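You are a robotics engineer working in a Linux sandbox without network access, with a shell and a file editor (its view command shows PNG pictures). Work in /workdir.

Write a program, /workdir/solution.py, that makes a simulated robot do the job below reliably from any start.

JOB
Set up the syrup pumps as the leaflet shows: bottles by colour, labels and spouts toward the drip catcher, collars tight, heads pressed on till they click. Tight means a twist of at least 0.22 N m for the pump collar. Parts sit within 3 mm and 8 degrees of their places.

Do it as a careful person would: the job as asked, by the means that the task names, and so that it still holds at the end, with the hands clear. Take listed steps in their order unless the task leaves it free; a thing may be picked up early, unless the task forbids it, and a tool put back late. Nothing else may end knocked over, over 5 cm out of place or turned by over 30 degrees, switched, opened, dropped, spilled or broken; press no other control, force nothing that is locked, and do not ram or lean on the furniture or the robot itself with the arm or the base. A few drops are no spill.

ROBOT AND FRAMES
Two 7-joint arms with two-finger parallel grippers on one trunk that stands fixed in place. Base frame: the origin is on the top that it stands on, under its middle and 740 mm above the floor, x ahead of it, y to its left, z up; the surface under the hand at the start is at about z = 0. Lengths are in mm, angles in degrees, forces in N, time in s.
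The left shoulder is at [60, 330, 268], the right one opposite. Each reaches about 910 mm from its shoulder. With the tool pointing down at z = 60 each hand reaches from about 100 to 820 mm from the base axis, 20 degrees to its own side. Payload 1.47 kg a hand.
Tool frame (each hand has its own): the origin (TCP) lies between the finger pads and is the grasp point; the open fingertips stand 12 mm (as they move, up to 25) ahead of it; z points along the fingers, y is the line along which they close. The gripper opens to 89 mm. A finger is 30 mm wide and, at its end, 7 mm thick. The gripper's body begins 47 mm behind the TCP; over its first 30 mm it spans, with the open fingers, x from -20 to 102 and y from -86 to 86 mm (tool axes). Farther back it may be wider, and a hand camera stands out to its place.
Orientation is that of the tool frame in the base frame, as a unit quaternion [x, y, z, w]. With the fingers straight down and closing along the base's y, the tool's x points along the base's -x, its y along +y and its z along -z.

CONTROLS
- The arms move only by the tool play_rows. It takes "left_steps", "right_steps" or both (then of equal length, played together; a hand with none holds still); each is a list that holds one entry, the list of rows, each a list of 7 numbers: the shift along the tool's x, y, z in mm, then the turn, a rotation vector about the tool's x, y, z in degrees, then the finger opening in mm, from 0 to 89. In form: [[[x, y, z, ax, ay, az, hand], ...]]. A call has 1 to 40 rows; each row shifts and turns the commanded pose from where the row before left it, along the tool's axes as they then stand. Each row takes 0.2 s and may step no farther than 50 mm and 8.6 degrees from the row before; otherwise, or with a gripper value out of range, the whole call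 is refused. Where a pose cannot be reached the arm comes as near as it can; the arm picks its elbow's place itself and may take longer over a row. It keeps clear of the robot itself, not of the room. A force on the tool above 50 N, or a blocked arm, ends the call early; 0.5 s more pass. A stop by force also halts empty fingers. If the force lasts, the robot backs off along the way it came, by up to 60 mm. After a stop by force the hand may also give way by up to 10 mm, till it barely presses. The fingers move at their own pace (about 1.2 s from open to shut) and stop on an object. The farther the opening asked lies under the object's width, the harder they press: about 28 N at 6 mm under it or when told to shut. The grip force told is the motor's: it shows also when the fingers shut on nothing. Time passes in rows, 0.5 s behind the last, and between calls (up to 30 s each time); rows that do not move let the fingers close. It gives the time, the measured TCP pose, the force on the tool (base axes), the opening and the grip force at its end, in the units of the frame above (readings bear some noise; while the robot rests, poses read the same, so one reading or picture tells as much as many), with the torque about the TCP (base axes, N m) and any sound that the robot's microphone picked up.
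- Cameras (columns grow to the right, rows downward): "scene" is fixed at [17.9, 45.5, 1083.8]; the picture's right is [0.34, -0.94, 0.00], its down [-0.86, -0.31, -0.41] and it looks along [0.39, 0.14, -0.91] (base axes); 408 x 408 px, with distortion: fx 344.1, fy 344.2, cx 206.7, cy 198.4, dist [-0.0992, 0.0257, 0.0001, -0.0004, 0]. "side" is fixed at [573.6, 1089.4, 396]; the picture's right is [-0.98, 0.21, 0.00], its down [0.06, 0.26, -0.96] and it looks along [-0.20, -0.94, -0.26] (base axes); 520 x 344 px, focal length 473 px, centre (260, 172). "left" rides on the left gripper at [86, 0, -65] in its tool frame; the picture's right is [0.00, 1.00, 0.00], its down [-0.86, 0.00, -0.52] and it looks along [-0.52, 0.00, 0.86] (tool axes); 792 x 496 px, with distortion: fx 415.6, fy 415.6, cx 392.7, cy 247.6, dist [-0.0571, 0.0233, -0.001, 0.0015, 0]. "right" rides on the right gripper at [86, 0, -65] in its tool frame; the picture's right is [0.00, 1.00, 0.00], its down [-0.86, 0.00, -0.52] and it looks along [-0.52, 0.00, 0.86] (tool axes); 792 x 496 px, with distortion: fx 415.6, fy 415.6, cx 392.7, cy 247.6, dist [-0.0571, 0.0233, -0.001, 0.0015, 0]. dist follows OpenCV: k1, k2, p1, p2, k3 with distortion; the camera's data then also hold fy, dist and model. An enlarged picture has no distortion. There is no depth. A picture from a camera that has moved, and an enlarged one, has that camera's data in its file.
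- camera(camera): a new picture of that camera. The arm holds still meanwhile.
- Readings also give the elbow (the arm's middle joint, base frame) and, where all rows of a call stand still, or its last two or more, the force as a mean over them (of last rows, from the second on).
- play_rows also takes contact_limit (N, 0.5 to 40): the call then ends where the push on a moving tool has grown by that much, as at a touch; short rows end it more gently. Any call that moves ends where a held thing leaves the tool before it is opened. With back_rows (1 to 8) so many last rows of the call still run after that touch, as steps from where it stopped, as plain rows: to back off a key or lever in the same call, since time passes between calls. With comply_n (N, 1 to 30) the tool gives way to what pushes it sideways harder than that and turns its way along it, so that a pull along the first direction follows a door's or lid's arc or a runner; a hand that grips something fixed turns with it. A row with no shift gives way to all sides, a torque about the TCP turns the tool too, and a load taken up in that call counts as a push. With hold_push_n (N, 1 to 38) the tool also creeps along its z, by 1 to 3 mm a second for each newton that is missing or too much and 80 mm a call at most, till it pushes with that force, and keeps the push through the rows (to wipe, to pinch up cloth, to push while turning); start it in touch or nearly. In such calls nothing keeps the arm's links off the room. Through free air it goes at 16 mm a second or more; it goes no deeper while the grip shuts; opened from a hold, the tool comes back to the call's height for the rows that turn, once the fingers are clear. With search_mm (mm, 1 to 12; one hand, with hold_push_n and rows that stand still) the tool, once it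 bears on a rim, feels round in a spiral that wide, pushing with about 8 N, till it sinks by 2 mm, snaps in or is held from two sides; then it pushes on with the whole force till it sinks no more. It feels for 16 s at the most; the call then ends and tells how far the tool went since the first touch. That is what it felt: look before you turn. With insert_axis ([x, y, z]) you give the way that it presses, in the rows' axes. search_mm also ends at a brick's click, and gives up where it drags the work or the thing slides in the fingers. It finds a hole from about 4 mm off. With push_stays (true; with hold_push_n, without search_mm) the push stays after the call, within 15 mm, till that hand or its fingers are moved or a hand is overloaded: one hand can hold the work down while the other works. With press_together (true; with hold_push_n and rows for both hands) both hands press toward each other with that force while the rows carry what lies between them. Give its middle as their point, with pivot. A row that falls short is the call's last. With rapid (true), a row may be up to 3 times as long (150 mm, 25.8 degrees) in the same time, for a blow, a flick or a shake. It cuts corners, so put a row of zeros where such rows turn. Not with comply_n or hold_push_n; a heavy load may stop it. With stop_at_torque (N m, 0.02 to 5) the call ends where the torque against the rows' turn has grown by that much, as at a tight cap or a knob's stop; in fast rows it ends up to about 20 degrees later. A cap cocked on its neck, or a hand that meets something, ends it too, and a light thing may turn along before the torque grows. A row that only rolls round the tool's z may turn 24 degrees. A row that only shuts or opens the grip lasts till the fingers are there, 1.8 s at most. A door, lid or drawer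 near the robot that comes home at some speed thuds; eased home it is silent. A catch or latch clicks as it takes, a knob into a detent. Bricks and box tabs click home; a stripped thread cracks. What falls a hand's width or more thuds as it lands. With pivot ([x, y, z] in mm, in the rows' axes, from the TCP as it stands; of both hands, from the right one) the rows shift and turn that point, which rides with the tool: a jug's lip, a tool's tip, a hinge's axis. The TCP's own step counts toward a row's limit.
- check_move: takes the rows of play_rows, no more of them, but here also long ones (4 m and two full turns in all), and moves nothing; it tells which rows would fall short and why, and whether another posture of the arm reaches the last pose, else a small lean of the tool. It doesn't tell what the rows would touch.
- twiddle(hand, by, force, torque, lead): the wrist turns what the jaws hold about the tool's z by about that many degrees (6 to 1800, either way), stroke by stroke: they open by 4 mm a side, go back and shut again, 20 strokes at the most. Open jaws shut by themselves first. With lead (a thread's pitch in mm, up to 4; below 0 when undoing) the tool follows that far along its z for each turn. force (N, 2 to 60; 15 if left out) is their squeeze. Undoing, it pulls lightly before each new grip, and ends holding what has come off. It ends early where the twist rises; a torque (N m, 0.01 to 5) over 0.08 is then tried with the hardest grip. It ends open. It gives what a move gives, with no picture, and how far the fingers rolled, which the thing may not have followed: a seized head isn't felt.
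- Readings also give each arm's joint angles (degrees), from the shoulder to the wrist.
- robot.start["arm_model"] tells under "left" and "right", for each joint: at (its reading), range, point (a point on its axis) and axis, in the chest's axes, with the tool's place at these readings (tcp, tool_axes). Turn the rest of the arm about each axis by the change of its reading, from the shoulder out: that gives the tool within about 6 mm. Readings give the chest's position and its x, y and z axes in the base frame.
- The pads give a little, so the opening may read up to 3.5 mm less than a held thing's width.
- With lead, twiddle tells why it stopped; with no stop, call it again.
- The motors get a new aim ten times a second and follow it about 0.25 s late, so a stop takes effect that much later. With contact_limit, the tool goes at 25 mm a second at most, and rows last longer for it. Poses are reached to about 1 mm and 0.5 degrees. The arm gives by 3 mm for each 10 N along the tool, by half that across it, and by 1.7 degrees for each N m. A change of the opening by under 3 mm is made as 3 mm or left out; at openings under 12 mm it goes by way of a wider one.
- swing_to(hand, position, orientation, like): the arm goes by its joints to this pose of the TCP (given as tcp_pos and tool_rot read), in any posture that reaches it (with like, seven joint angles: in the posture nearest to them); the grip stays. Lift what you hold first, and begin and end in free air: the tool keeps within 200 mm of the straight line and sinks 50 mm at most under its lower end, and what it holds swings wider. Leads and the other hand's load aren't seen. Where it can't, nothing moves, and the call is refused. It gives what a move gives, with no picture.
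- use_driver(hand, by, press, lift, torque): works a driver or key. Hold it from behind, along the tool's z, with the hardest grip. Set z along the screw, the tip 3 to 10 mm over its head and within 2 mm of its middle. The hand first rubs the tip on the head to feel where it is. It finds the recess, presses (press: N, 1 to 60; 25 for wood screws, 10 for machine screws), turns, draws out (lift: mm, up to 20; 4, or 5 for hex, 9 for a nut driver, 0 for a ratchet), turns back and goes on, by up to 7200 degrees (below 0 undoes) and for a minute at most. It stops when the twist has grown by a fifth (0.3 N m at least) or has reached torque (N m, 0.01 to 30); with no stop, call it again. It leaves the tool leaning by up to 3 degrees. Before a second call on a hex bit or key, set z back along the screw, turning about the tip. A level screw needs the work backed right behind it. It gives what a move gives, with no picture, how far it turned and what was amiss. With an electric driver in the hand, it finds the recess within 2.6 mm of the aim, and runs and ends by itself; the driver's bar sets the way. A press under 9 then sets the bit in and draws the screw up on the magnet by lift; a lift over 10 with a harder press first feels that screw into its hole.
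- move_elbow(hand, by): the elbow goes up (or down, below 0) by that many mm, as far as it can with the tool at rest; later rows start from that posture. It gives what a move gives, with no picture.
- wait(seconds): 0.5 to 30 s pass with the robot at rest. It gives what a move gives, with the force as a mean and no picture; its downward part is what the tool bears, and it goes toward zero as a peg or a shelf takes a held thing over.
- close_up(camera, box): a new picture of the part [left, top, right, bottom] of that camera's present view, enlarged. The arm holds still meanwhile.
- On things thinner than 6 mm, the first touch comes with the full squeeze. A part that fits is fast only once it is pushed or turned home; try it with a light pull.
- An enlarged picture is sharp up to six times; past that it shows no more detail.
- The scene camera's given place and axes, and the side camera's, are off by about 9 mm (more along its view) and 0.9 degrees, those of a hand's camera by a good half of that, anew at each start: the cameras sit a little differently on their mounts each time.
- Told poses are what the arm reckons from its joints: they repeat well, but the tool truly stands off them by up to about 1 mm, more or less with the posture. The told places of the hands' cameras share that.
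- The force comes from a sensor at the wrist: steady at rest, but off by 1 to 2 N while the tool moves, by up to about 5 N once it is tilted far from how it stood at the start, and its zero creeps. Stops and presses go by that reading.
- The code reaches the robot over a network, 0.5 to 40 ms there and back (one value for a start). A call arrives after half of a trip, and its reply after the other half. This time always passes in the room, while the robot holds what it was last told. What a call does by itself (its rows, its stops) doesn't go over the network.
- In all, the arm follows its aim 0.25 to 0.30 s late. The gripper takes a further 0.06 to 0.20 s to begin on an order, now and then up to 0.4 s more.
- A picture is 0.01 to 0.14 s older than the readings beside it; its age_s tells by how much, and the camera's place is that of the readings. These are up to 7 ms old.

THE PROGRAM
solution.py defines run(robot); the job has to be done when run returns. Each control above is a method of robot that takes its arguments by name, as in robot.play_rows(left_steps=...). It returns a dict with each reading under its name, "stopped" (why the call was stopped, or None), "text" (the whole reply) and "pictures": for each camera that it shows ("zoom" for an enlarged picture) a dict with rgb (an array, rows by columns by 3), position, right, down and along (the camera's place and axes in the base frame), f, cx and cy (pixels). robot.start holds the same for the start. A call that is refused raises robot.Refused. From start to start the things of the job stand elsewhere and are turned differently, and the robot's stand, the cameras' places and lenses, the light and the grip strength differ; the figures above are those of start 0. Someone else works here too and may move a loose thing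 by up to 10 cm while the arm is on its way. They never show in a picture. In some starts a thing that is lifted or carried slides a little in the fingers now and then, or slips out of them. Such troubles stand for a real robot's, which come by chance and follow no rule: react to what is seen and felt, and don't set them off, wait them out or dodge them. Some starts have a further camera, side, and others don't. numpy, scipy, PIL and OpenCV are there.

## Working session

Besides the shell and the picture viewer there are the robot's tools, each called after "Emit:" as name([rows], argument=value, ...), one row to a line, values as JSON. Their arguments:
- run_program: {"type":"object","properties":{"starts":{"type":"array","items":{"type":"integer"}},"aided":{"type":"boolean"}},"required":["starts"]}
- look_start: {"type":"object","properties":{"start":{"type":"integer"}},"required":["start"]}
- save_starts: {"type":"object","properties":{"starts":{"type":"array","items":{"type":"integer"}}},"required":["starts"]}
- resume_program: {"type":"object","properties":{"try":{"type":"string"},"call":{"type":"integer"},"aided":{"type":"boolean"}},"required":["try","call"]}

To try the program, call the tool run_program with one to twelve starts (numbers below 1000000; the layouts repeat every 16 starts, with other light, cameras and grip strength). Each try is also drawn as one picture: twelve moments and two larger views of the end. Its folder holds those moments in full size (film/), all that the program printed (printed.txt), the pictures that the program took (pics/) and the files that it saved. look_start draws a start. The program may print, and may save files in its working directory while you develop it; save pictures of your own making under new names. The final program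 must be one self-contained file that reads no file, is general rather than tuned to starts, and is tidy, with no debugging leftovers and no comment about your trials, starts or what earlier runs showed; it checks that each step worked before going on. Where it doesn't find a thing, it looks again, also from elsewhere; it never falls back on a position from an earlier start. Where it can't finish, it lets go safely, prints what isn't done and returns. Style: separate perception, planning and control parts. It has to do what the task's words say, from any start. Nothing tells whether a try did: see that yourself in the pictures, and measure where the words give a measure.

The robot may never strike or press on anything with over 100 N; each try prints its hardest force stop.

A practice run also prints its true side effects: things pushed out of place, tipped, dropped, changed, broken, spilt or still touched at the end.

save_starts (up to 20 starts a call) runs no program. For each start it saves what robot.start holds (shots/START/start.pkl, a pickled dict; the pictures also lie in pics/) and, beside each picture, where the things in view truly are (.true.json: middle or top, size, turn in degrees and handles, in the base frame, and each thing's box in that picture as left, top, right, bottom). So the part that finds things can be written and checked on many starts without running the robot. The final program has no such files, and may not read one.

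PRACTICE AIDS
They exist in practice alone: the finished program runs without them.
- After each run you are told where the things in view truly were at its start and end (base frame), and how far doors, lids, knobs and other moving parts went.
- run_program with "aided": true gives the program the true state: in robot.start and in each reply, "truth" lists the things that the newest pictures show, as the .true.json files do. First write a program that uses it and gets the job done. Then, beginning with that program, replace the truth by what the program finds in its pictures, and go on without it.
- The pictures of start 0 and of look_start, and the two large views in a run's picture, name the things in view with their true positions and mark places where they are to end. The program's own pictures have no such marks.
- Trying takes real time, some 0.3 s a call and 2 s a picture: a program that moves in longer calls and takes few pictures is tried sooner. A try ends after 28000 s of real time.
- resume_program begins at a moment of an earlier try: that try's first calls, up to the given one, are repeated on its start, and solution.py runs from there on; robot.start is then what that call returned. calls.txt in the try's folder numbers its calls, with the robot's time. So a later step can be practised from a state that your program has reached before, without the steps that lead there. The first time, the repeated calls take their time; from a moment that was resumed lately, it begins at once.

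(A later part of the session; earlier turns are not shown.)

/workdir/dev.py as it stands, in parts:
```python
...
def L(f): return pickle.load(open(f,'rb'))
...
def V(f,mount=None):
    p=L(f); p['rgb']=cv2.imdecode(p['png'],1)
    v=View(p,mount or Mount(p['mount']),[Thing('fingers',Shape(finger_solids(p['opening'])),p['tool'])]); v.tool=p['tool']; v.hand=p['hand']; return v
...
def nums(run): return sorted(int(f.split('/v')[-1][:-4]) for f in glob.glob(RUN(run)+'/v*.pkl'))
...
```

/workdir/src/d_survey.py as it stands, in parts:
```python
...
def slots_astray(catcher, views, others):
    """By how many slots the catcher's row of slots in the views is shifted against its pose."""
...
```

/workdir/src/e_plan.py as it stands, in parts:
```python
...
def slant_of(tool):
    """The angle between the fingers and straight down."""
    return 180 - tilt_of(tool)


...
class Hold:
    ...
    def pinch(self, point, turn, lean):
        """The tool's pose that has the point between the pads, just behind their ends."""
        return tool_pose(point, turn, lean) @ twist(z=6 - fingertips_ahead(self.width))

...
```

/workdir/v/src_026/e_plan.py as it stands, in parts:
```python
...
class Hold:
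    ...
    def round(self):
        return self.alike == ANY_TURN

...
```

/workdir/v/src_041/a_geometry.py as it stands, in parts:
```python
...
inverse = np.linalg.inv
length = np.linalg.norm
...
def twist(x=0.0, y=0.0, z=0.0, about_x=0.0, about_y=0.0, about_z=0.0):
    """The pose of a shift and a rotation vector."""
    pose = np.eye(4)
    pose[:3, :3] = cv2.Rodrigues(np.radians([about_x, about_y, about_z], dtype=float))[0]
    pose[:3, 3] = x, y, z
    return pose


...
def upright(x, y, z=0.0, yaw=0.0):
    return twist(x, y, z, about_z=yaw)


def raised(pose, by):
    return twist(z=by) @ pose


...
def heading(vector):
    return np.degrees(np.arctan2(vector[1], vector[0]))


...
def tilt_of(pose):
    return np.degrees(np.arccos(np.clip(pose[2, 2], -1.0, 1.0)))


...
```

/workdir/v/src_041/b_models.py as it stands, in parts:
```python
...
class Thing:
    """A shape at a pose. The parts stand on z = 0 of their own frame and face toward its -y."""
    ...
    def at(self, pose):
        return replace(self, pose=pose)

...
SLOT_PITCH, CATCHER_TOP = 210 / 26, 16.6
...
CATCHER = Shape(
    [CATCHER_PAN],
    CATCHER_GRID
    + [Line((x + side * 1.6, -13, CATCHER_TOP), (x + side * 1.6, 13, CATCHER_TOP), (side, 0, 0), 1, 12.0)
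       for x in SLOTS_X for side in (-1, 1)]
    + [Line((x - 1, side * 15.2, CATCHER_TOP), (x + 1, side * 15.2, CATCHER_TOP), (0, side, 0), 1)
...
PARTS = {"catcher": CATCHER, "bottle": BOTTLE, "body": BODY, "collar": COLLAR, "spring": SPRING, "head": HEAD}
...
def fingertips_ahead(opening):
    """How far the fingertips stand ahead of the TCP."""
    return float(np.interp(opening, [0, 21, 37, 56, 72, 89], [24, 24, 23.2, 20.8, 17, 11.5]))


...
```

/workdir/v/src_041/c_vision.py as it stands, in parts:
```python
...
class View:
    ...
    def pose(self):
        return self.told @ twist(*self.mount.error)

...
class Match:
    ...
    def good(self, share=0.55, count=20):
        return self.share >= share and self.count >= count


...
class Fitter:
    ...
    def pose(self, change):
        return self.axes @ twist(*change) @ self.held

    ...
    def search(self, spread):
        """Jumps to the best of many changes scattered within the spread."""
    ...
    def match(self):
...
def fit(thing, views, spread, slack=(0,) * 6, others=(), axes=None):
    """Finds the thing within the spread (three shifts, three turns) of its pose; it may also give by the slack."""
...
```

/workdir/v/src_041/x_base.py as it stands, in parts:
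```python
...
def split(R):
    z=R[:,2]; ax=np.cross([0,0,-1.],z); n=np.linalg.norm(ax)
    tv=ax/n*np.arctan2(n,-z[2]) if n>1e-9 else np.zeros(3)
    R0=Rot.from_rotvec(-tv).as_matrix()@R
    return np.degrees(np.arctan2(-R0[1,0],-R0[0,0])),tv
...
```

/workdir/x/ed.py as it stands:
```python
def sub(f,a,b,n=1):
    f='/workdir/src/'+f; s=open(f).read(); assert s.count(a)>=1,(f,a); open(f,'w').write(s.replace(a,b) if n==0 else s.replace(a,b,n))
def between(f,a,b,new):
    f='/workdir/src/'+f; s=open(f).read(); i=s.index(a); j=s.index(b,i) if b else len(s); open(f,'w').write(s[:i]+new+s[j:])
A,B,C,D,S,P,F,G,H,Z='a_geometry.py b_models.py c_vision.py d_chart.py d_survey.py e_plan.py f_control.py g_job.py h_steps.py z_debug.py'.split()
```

View /workdir/v/m.png

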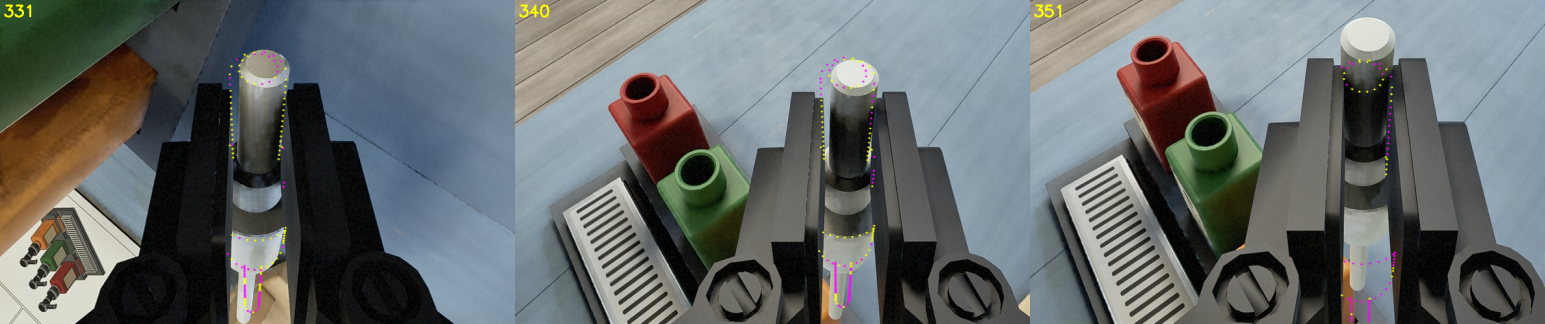

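```bash
cd /workdir; python3 - <<'E'
import glob,re,collections,numpy as np
O=collections.defaultdict(list); S=collections.defaultdict(list); SL=[]
for f in sorted(glob.glob('runs/03[349]_start*/log.txt')+glob.glob('runs/04[03]_start*/log.txt')):
    op=None;key=None
    for l in open(f):
        if (m:=re.match(r'\s+v\d+ plan <([a-z]+?)(red|green|orange)? \[[^]]*\] -?\d+( tilt)?',l)): key=(m[1],'fallen' if m[3] else 'std')
        if (m:=re.search(r' op ([\d.]+)/',l)): op=float(m[1])
        if (m:=re.match(r'\s+v(\d+) in hand (\w+) .*share ([\d.]+) n (\d+)',l)): O[key].append(op); S[key].append(float(m[3])); last=float(m[3])
        if (m:=re.match(r'\s+v(\d+) slid (\w+) .*share ([\d.]+) n (\d+)\] \[(.*)\]',l)):
            d=np.array(m[5].split(),float)
            if np.abs(d[[0,2]]).max()>3 or abs(d[4])>3: SL.append((f[5:8],f.split('start')[1][:-8],m[1],key,last,float(m[3]),m[4],d[[0,2,4]].round(0).tolist()))
for k in sorted(O): print(k,len(O[k]),'open',sorted(collections.Counter(np.round(O[k]).astype(int).tolist()).items()),'share p5/50',np.percentile(S[k],[5,50]).round(2))
print(len(SL))
for s in SL:
    if s[5]<0.72 or s[3][0]=='catcher': print(*s)
E
```

```text
('body', 'fallen') 30 open [(6, 2), (9, 2), (10, 20), (13, 2), (19, 4)] share p5/50 [0.43 0.76]
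('body', 'std') 211 open [(9, 1), (10, 210)] share p5/50 [0.8  0.92]
('bottle', 'fallen') 2 open [(50, 2)] share p5/50 [0.22 0.5 ]
('bottle', 'std') 257 open [(50, 256), (51, 1)] share p5/50 [0.7  0.87]
('catcher', 'std') 91 open [(50, 91)] share p5/50 [0.8  0.98]
('collar', 'fallen') 26 open [(20, 2), (37, 24)] share p5/50 [0.59 0.8 ]
('collar', 'std') 234 open [(37, 234)] share p5/50 [0.75 0.85]
('head', 'fallen') 26 open [(24, 26)] share p5/50 [0.5  0.76]
('head', 'std') 144 open [(31, 99), (32, 45)] share p5/50 [0.64 0.81]
('spring', 'fallen') 20 open [(21, 12), (24, 8)] share p5/50 [0.8  0.93]
('spring', 'std') 189 open [(21, 187), (24, 2)] share p5/50 [0.75 0.94]
32
033 69 164 ('bottle', 'std') 0.43 0.64 103 [-1.0, -4.0, 1.0]
033 70 231 ('bottle', 'std') 0.57 0.67 177 [3.0, 26.0, 0.0]
034 76 373 ('collar', 'std') 0.33 0.71 146 [-1.0, -4.0, 1.0]
040 103 219 ('bottle', 'fallen') 0.19 0.55 182 [5.0, 20.0, 4.0]
043 120 340 ('body', 'fallen') 0.42 0.53 118 [-11.0, -0.0, -5.0]
043 120 351 ('body', 'fallen') 0.42 0.53 93 [-3.0, 9.0, -2.0]
043 98 111 ('catcher', 'std') 0.26 0.84 220 [7.0, -3.0, 3.0]
```

```bash
cd /workdir/x; cat > e42.py <<'E'
from ed import *
between(S,'def locate(thing, views, spread, others):','def with_spout','''def with_slots(match, views, others):
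    """A catcher's match, shifted along till its row of slots ends where the views show it end."""
    catcher = Thing("catcher", CATCHER, match.pose)
    if astray := slots_astray(catcher, views, others):
        return fit(catcher.at(match.pose @ twist(x=astray * SLOT_PITCH)), views, (1, 1, 0, 0, 0, 1), others=others)
    return match


def locate(thing, views, spread, others):
    """The thing's match near its pose; the spread counts along level axes."""
    match = fit(thing, views, spread, others=others, axes=thing.pose if thing.standing else twist(*thing.middle))
    return with_slots(match, views, others) if thing.name == "catcher" else match


''')
E
python3 e42.py; grep -n -A16 "^def fit" ../src/c_vision.py; cat > q37.py <<'E'
from cp import *
for d in sorted(glob.glob('/workdir/runs/03[49]_start*')+glob.glob('/workdir/runs/04[03]_start*')+glob.glob('/workdir/runs/030_start*')):
    run,st=int(d.split('/')[-1][:3]),int(d.split('start')[-1]); out=[]
    for n in nums((run,st)):
        if n>300: break
        f=f'{d}/v{n:03d}.pkl'; p=L(f)
        if p.get('load') and p['load'][0]=='catcher' and p['hand']=='left':
            v=V(f); c=Thing('catcher',CATCHER,p['reading']@p['load'][1]); pinch=p['reading']@twist(z=fingertips_ahead(50)-6)
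            m=fit(c,[v],(2,0,0,0,0,0),(0,.5,.3,.3,.7,.3),axes=pinch)
            for sunk in (3,13,23):
                if m.good(.9 if sunk<10 else .7): break
                s=fit(c.at(raised(c.pose,-sunk)),[v],(4,0,6,0,6,0),(0,.5,0,.5,0,.5),axes=pinch); m=s if s.share>m.share+.1 else m
            T=[t['centre'] for t in p['truth'] or [] if 'catcher' in t['name']]
            err=lambda m:(inverse(m.pose)[:3,:3]@(np.array(T[0])-c.at(m.pose).middle)).round(0).tolist() if T else None
            a=[slots_astray(c.at(m.pose@twist(x=k*SLOT_PITCH)),[v],[])+k for k in (0,-1,1)]
            if a!=[0,0,0] or (T and abs(err(m)[0])>2): m2=with_slots(m,[v],[]); print(run,st,n,round(m.share,2),err(m),[int(x) for x in a],round(m2.share,2),err(m2))
            else: out.append(n)
    print(len(out),end=' ')
E
OMP_NUM_THREADS=1 python3 q37.py 2>&1 | cut -c1-200
```

```text
243:def fit(thing, views, spread, slack=(0,) * 6, others=(), axes=None):
244-    """Finds the thing within the spread (three shifts, three turns) of its pose; it may also give by the slack."""
245-    spread, matches = np.array(spread, float), []
246-    for shares in ((), (1.0, 0.3) if spread[:3].max() < 8 else (1.0, 0.35, 0.12)):
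247-        fitter = Fitter(thing, views, others, axes)
248-        for share in shares:
249-            fitter.search(spread * share)
250-        for reach in (1.0, 0.6, 0.4):
251-            fitter.settle(np.maximum(spread, slack), reach)
252-        matches.append(fitter.match())
253-    return max(matches, key=lambda match: match.share)
254-
255-
256-def loose_match(thing, views, others):
257-    """The thing's match at its pose, where each view may be off by as much as the arm errs."""
258-    matches = []
259-    for view in views:
0 0 0 30 20 92 0.95 [-1.0, -1.0, -1.0] [0, -1, 1] 0.95 [-1.0, -1.0, -1.0]
30 20 95 0.98 [0.0, -1.0, -0.0] [0, -1, 1] 0.98 [0.0, -1.0, -0.0]
0 30 21 97 0.97 [0.0, -0.0, -0.0] [0, -1, 1] 0.97 [0.0, -0.0, -0.0]
30 21 100 0.97 [1.0, -0.0, -1.0] [0, -1, 1] 0.97 [1.0, -0.0, -1.0]
0 30 22 179 0.99 [-1.0, 0.0, -1.0] [0, -1, 1] 0.99 [-1.0, 0.0, -1.0]
30 22 182 0.99 [0.0, 0.0, -1.0] [0, -1, 1] 0.99 [0.0, 0.0, -1.0]
0 2 30 29 95 0.98 [-1.0, 0.0, -1.0] [0, -1, 1] 0.98 [-1.0, 0.0, -1.0]
30 29 98 0.98 [0.0, -0.0, -1.0] [0, -1, 1] 0.98 [0.0, -0.0, -1.0]
0 0 30 30 147 1.0 [1.0, -0.0, -1.0] [0, -1, 1] 1.0 [1.0, -0.0, -1.0]
30 30 213 0.99 [-1.0, -1.0, -1.0] [0, -1, 1] 0.99 [-1.0, -1.0, -1.0]
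30 30 279 1.0 [2.0, -1.0, -0.0] [0, -1, 1] 1.0 [2.0, -1.0, -0.0]
30 30 282 0.97 [2.0, 1.0, -0.0] [0, -1, 1] 0.97 [2.0, 1.0, -0.0]
0 0 0 2 34 73 94 0.98 [-0.0, -1.0, -1.0] [2, 2, 2] 0.96 [-16.0, -1.0, -1.0]
34 73 97 0.98 [-0.0, 2.0, -0.0] [0, 0, 1] 0.98 [-0.0, 2.0, -0.0]
0 34 74 95 0.99 [0.0, -0.0, -1.0] [0, -1, 1] 0.99 [0.0, -0.0, -1.0]
34 74 98 0.95 [-0.0, -1.0, -1.0] [0, -1, 1] 0.95 [-0.0, -1.0, -1.0]
0 34 75 92 0.99 [-1.0, 1.0, -0.0] [0, -1, 1] 0.99 [-1.0, 1.0, -0.0]
2 34 76 94 1.0 [-1.0, 1.0, -0.0] [0, -1, 1] 1.0 [-1.0, 1.0, -0.0]
34 76 97 0.96 [-1.0, 1.0, -1.0] [0, -1, 1] 0.96 [-1.0, 1.0, -1.0]
0 34 77 100 0.99 [1.0, -1.0, -0.0] [0, -1, 1] 0.99 [1.0, -1.0, -0.0]
34 77 103 0.98 [1.0, -1.0, -1.0] [0, -1, 1] 0.98 [1.0, -1.0, -1.0]
0 34 78 94 0.98 [-0.0, 1.0, -1.0] [0, -1, 1] 0.98 [-0.0, 1.0, -1.0]
34 78 97 0.53 [-0.0, 0.0, -1.0] [0, -1, 1] 0.53 [-0.0, 0.0, -1.0]
0 2 2 39 89 95 0.97 [-1.0, -0.0, -2.0] [0, 0, 1] 0.97 [-1.0, -0.0, -2.0]
39 89 98 0.96 [0.0, -1.0, -1.0] [0, 0, 1] 0.96 [0.0, -1.0, -1.0]
0 39 90 96 0.99 [0.0, -0.0, 0.0] [0, -1, 1] 0.99 [0.0, -0.0, 0.0]
39 90 99 0.97 [1.0, 0.0, -1.0] [0, -1, 1] 0.97 [1.0, 0.0, -1.0]
0 39 91 93 0.99 [-1.0, -0.0, -1.0] [0, -1, 1] 0.99 [-1.0, -0.0, -1.0]
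39 91 96 0.99 [-1.0, -1.0, -1.0] [0, -1, 1] 0.99 [-1.0, -1.0, -1.0]
0 39 92 92 1.0 [-1.0, 0.0, -1.0] [0, -1, 1] 1.0 [-1.0, 0.0, -1.0]
39 92 95 0.96 [1.0, 1.0, -1.0] [0, -1, 1] 0.96 [1.0, 1.0, -1.0]
0 39 93 99 1.0 [-0.0, -1.0, -0.0] [0, -1, 1] 1.0 [-0.0, -1.0, -0.0]
39 93 102 0.98 [-1.0, 0.0, -0.0] [0, -1, 1] 0.98 [-1.0, 0.0, -0.0]
0 39 94 97 0.99 [-0.0, -1.0, 0.0] [0, -1, 1] 0.99 [-0.0, -1.0, 0.0]
39 94 100 0.97 [0.0, 0.0, 0.0] [0, -1, 1] 0.97 [0.0, 0.0, 0.0]
0 2 40 100 93 0.96 [-0.0, 0.0, -1.0] [0, -1, 1] 0.96 [-0.0, 0.0, -1.0]
40 100 96 0.99 [-0.0, -0.0, -1.0] [0, -1, 1] 0.99 [-0.0, -0.0, -1.0]
0 40 101 99 0.91 [-0.0, 2.0, -0.0] [0, -1, 1] 0.91 [-0.0, 2.0, -0.0]
40 101 102 0.94 [-0.0, 1.0, -0.0] [0, -1, 1] 0.94 [-0.0, 1.0, -0.0]
0 40 102 101 0.98 [-0.0, -0.0, -0.0] [0, -1, 1] 0.98 [-0.0, -0.0, -0.0]
40 102 104 0.98 [-0.0, 1.0, 0.0] [0, -1, 1] 0.98 [-0.0, 1.0, 0.0]
0 40 103 96 0.96 [1.0, 0.0, -0.0] [0, -1, 1] 0.96 [1.0, 0.0, -0.0]
40 103 99 0.99 [0.0, -0.0, -0.0] [0, -1, 1] 0.99 [0.0, -0.0, -0.0]
0 40 96 90 0.99 [1.0, -0.0, -0.0] [0, -1, 1] 0.99 [1.0, -0.0, -0.0]
40 96 93 1.0 [0.0, 1.0, -0.0] [0, -1, 1] 1.0 [0.0, 1.0, -0.0]
0 40 97 95 1.0 [-0.0, -0.0, -0.0] [0, -1, 1] 1.0 [-0.0, -0.0, -0.0]
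40 97 98 0.98 [1.0, 0.0, -1.0] [0, -1, 1] 0.98 [1.0, 0.0, -1.0]
0 40 98 92 0.99 [-0.0, 0.0, 0.0] [0, -1, 1] 0.99 [-0.0, 0.0, 0.0]
40 98 95 1.0 [-0.0, 1.0, -1.0] [0, -1, 1] 1.0 [-0.0, 1.0, -1.0]
40 98 108 0.93 [1.0, 0.0, -0.0] [0, -1, 1] 0.93 [1.0, 0.0, -0.0]
40 98 111 0.87 [1.0, -1.0, -0.0] [0, -1, 1] 0.87 [1.0, -1.0, -0.0]
0 40 99 92 1.0 [1.0, -0.0, -1.0] [0, -1, 1] 1.0 [1.0, -0.0, -1.0]
40 99 95 0.98 [-0.0, -0.0, -1.0] [0, -1, 1] 0.98 [-0.0, -0.0, -1.0]
0 43 101 99 0.96 [0.0, 1.0, -1.0] [0, -1, 1] 0.96 [0.0, 1.0, -1.0]
43 101 199 0.98 [0.0, 0.0, 0.0] [0, -1, 1] 0.98 [0.0, 0.0, 0.0]
0 43 102 101 0.98 [0.0, -0.0, 0.0] [0, -1, 1] 0.98 [0.0, -0.0, 0.0]
43 102 104 0.98 [-0.0, 1.0, 0.0] [0, -1, 1] 0.98 [-0.0, 1.0, 0.0]
0 4 43 121 94 0.98 [0.0, -1.0, -2.0] [1, 1, 1] 0.99 [-8.0, -1.0, -2.0]
43 121 97 0.96 [-1.0, 1.0, -2.0] [1, 1, 1] 0.97 [-9.0, 1.0, -2.0]
0 43 123 93 0.98 [-1.0, 1.0, -0.0] [0, -1, 1] 0.98 [-1.0, 1.0, -0.0]
43 123 96 0.49 [-1.0, -0.0, 0.0] [0, -1, 1] 0.49 [-1.0, -0.0, 0.0]
0 43 125 98 1.0 [-1.0, 1.0, 1.0] [0, -1, 1] 1.0 [-1.0, 1.0, 1.0]
43 125 101 0.97 [-0.0, -0.0, 1.0] [0, -1, 1] 0.97 [-0.0, -0.0, 1.0]
0 2 43 98 92 0.99 [-0.0, 0.0, 0.0] [0, -1, 1] 0.99 [-0.0, 0.0, 0.0]
43 98 95 1.0 [-0.0, 1.0, -0.0] [0, -1, 1] 1.0 [-0.0, 1.0, -0.0]
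43 98 108 0.93 [1.0, 0.0, 0.0] [0, -1, 1] 0.93 [1.0, 0.0, 0.0]
43 98 111 0.7 [-4.0, -0.0, 0.0] [0, -1, 0] 0.7 [-4.0, -0.0, 0.0]
0 
```

```bash
cd /workdir/x; cp ../src/d_survey.py /tmp/ds.py; python3 - <<'E'
from ed import *
between(S,'def with_slots(match, views, others):','def with_spout','''def locate(thing, views, spread, others):
    """The thing's match near its pose; the spread counts along level axes."""
    match = fit(thing, views, spread, others=others, axes=thing.pose if thing.standing else twist(*thing.middle))
    if thing.name == "catcher" and (astray := slots_astray(thing.at(match.pose), views, others)):
        return fit(thing.at(match.pose @ twist(x=astray * SLOT_PITCH)), views, np.minimum(spread, 1), others=others)
    return match


''')
E
cat > q38.py <<'E'
from cp import *
import re
def old(c,v,pinch):
    m=fit(c,[v],(2,0,0,0,0,0),(0,.5,.3,.3,.7,.3),axes=pinch)
    for sunk in (3,13,23):
        if m.good(.9 if sunk<10 else .7): break
        s=fit(c.at(raised(c.pose,-sunk)),[v],(4,0,6,0,6,0),(0,.5,0,.5,0,.5),axes=pinch); m=s if s.share>m.share+.1 else m
    return m
def new(c,v,pinch):
    m=fit(c,[v],(2,0,0,0,0,0),(0,.5,.3,.3,.7,.3),axes=pinch)
    level=upright(*pinch[:3,3],heading(pinch[:3,1])-90)
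    for sunk in (2,7,13,19,25):
        if m.good(.9 if sunk<10 else .7): break
        s=fit(c.at(raised(c.pose,-sunk)),[v],(1.5,0,3.5,0,6,0),(0,.5,0,.5,0,.5),axes=level); m=s if s.share>m.share+.1 else m
    return m
R=[]
for d in sorted(glob.glob('/workdir/runs/03[0349]_start*')+glob.glob('/workdir/runs/04[03]_start*')):
    run,st=int(d.split('/')[-1][:3]),int(d.split('start')[-1])
    for m in re.finditer(r'v(\d+) in hand (\w+) .*share ([\d.]+) n',open(d+'/log.txt').read()):
        n,name,sh=int(m[1]),m[2],float(m[3])
        if sh>(.75 if name=='catcher' else .55): continue
        f=f'{d}/v{n:03d}.pkl'; p=L(f)
        if not p.get('load'): continue
        v=V(f); c=Thing(name,PARTS[name],p['reading']@p['load'][1]); pinch=p['reading']@twist(z=fingertips_ahead(p['opening'])-6)
        T=[t for t in p['truth'] or [] if name in t['name']]
        def err(m):
            mid=c.at(m.pose).middle
            if not T: return None
            t=min(T,key=lambda t:length(np.array(t['centre'])-mid)); return f"{m.share:.2f} {(np.array(t['centre'])-mid).round(0)} tilt {tilt_of(m.pose):.0f}/{t['tilt']}"
        print(run,st,n,name,sh,'slant',round(slant_of(pinch)),'| old',err(old(c,v,pinch)),'| new',err(new(c,v,pinch)),flush=True)
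E
OMP_NUM_THREADS=1 python3 q38.py 2>&1 | cut -c1-160
```

```text
30 30 513 collar 0.41 slant 0 | old 0.87 [ 1. -0.  0.] tilt 0/0 | new 0.87 [ 1. -0.  0.] tilt 0/0
33 67 631 head 0.53 slant 4 | old 0.54 [ 0.  1. -3.] tilt 79/79 | new 0.54 [ 0.  1. -3.] tilt 79/79
33 68 116 bottle 0.42 slant 12 | old 0.49 [ -0.   1. -19.] tilt 4/1 | new 0.44 [ -2.   1. -22.] tilt 4/1
33 69 164 bottle 0.43 slant 0 | old 0.65 [-1. -0. -0.] tilt 1/2 | new 0.72 [-1. -0.  0.] tilt 1/2
33 70 228 bottle 0.45 slant 0 | old 0.43 [ -3.   1. -19.] tilt 3/1 | new 0.43 [ -3.   1. -17.] tilt 3/1
33 70 237 bottle 0.53 slant 1 | old 0.85 [ 1. -1. -0.] tilt 3/3 | new 0.69 [ 1. -1.  0.] tilt 4/3
34 76 373 collar 0.33 slant 24 | old 0.68 [-0. -1. -0.] tilt 2/2 | new 0.32 [ 1. -1.  4.] tilt 0/2
34 76 535 head 0.45 slant 1 | old 0.55 [-0. -1. -0.] tilt 6/3 | new 0.61 [ 1. -1. -1.] tilt 1/3
39 89 351 collar 0.5 slant 30 | old 0.76 [-0.  1. -1.] tilt 180/180 | new 0.77 [-0.  1. -1.] tilt 180/180
39 90 262 collar 0.22 slant 0 | old 0.82 [0. 1. 1.] tilt 0/0 | new 0.30 [4. 2. 5.] tilt 1/0
39 94 578 collar 0.54 slant 19 | old 0.90 [ 1. -2.  0.] tilt 134/134 | new 0.90 [ 1. -2.  0.] tilt 134/134
40 103 219 bottle 0.19 slant 15 | old 0.83 [-0. -1. -0.] tilt 81/81 | new 0.51 [-1. -0. -8.] tilt 90/81
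40 103 980 head 0.49 slant 42 | old 0.53 [-1. -0.  0.] tilt 79/79 | new 0.53 [-1. -0.  0.] tilt 79/79
40 103 1015 head 0.53 slant 91 | old 0.52 [1. 1. 1.] tilt 0/0 | new 0.52 [1. 1. 1.] tilt 0/0
43 101 870 collar 0.44 slant 34 | old 0.69 [ 0.  2. -0.] tilt 1/1 | new 0.66 [0. 1. 2.] tilt 8/1
43 101 886 collar 0.27 slant 0 | old 0.87 [-1. -0.  1.] tilt 0/0 | new 0.86 [-1. -0.  1.] tilt 0/0
43 120 331 body 0.45 slant 36 | old 0.55 [-3. -0.  4.] tilt 86/87 | new 0.78 [0. 0. 0.] tilt 87/87
43 120 340 body 0.42 slant 75 | old 0.53 [-2.  3. 12.] tilt 4/3 | new 0.42 [-2. -1. -1.] tilt 0/3
43 120 351 body 0.42 slant 80 | old 0.40 [ 1. 10. 10.] tilt 0/7 | new 0.51 [-0.  4. 14.] tilt 5/7
43 120 934 head 0.52 slant 60 | old 0.54 [-0.  0.  2.] tilt 180/180 | new 0.54 [-0.  0.  2.] tilt 180/180
43 120 940 head 0.44 slant 41 | old 0.64 [1. 1. 1.] tilt 79/79 | new 0.64 [1. 1. 1.] tilt 79/79
43 121 94 catcher 0.73 slant 12 | old 0.98 [ 0.  1. -2.] tilt 0/0 | new 0.96 [ 0.  1. -2.] tilt 0/0
43 98 111 catcher 0.26 slant 24 | old 0.70 [-2. -3. -0.] tilt 2/3 | new 0.63 [0. 0. 1.] tilt 2/3
```

```bash
cd /workdir; ls; wc -l src/*
```

```text
ba.py
build.py
dev.py
fake.py
geo.py
lg.py
meas.py
mont.py
pics
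runs
shots
solution.py
src
start0
truths.py
v
x
    96 src/a_geometry.py
   322 src/b_models.py
   298 src/c_vision.py
   138 src/d_chart.py
   472 src/d_survey.py
   539 src/e_plan.py
   196 src/f_control.py
   321 src/g_job.py
   420 src/h_steps.py
    66 src/x_base.py
    99 src/z_debug.py
  2967 total
```

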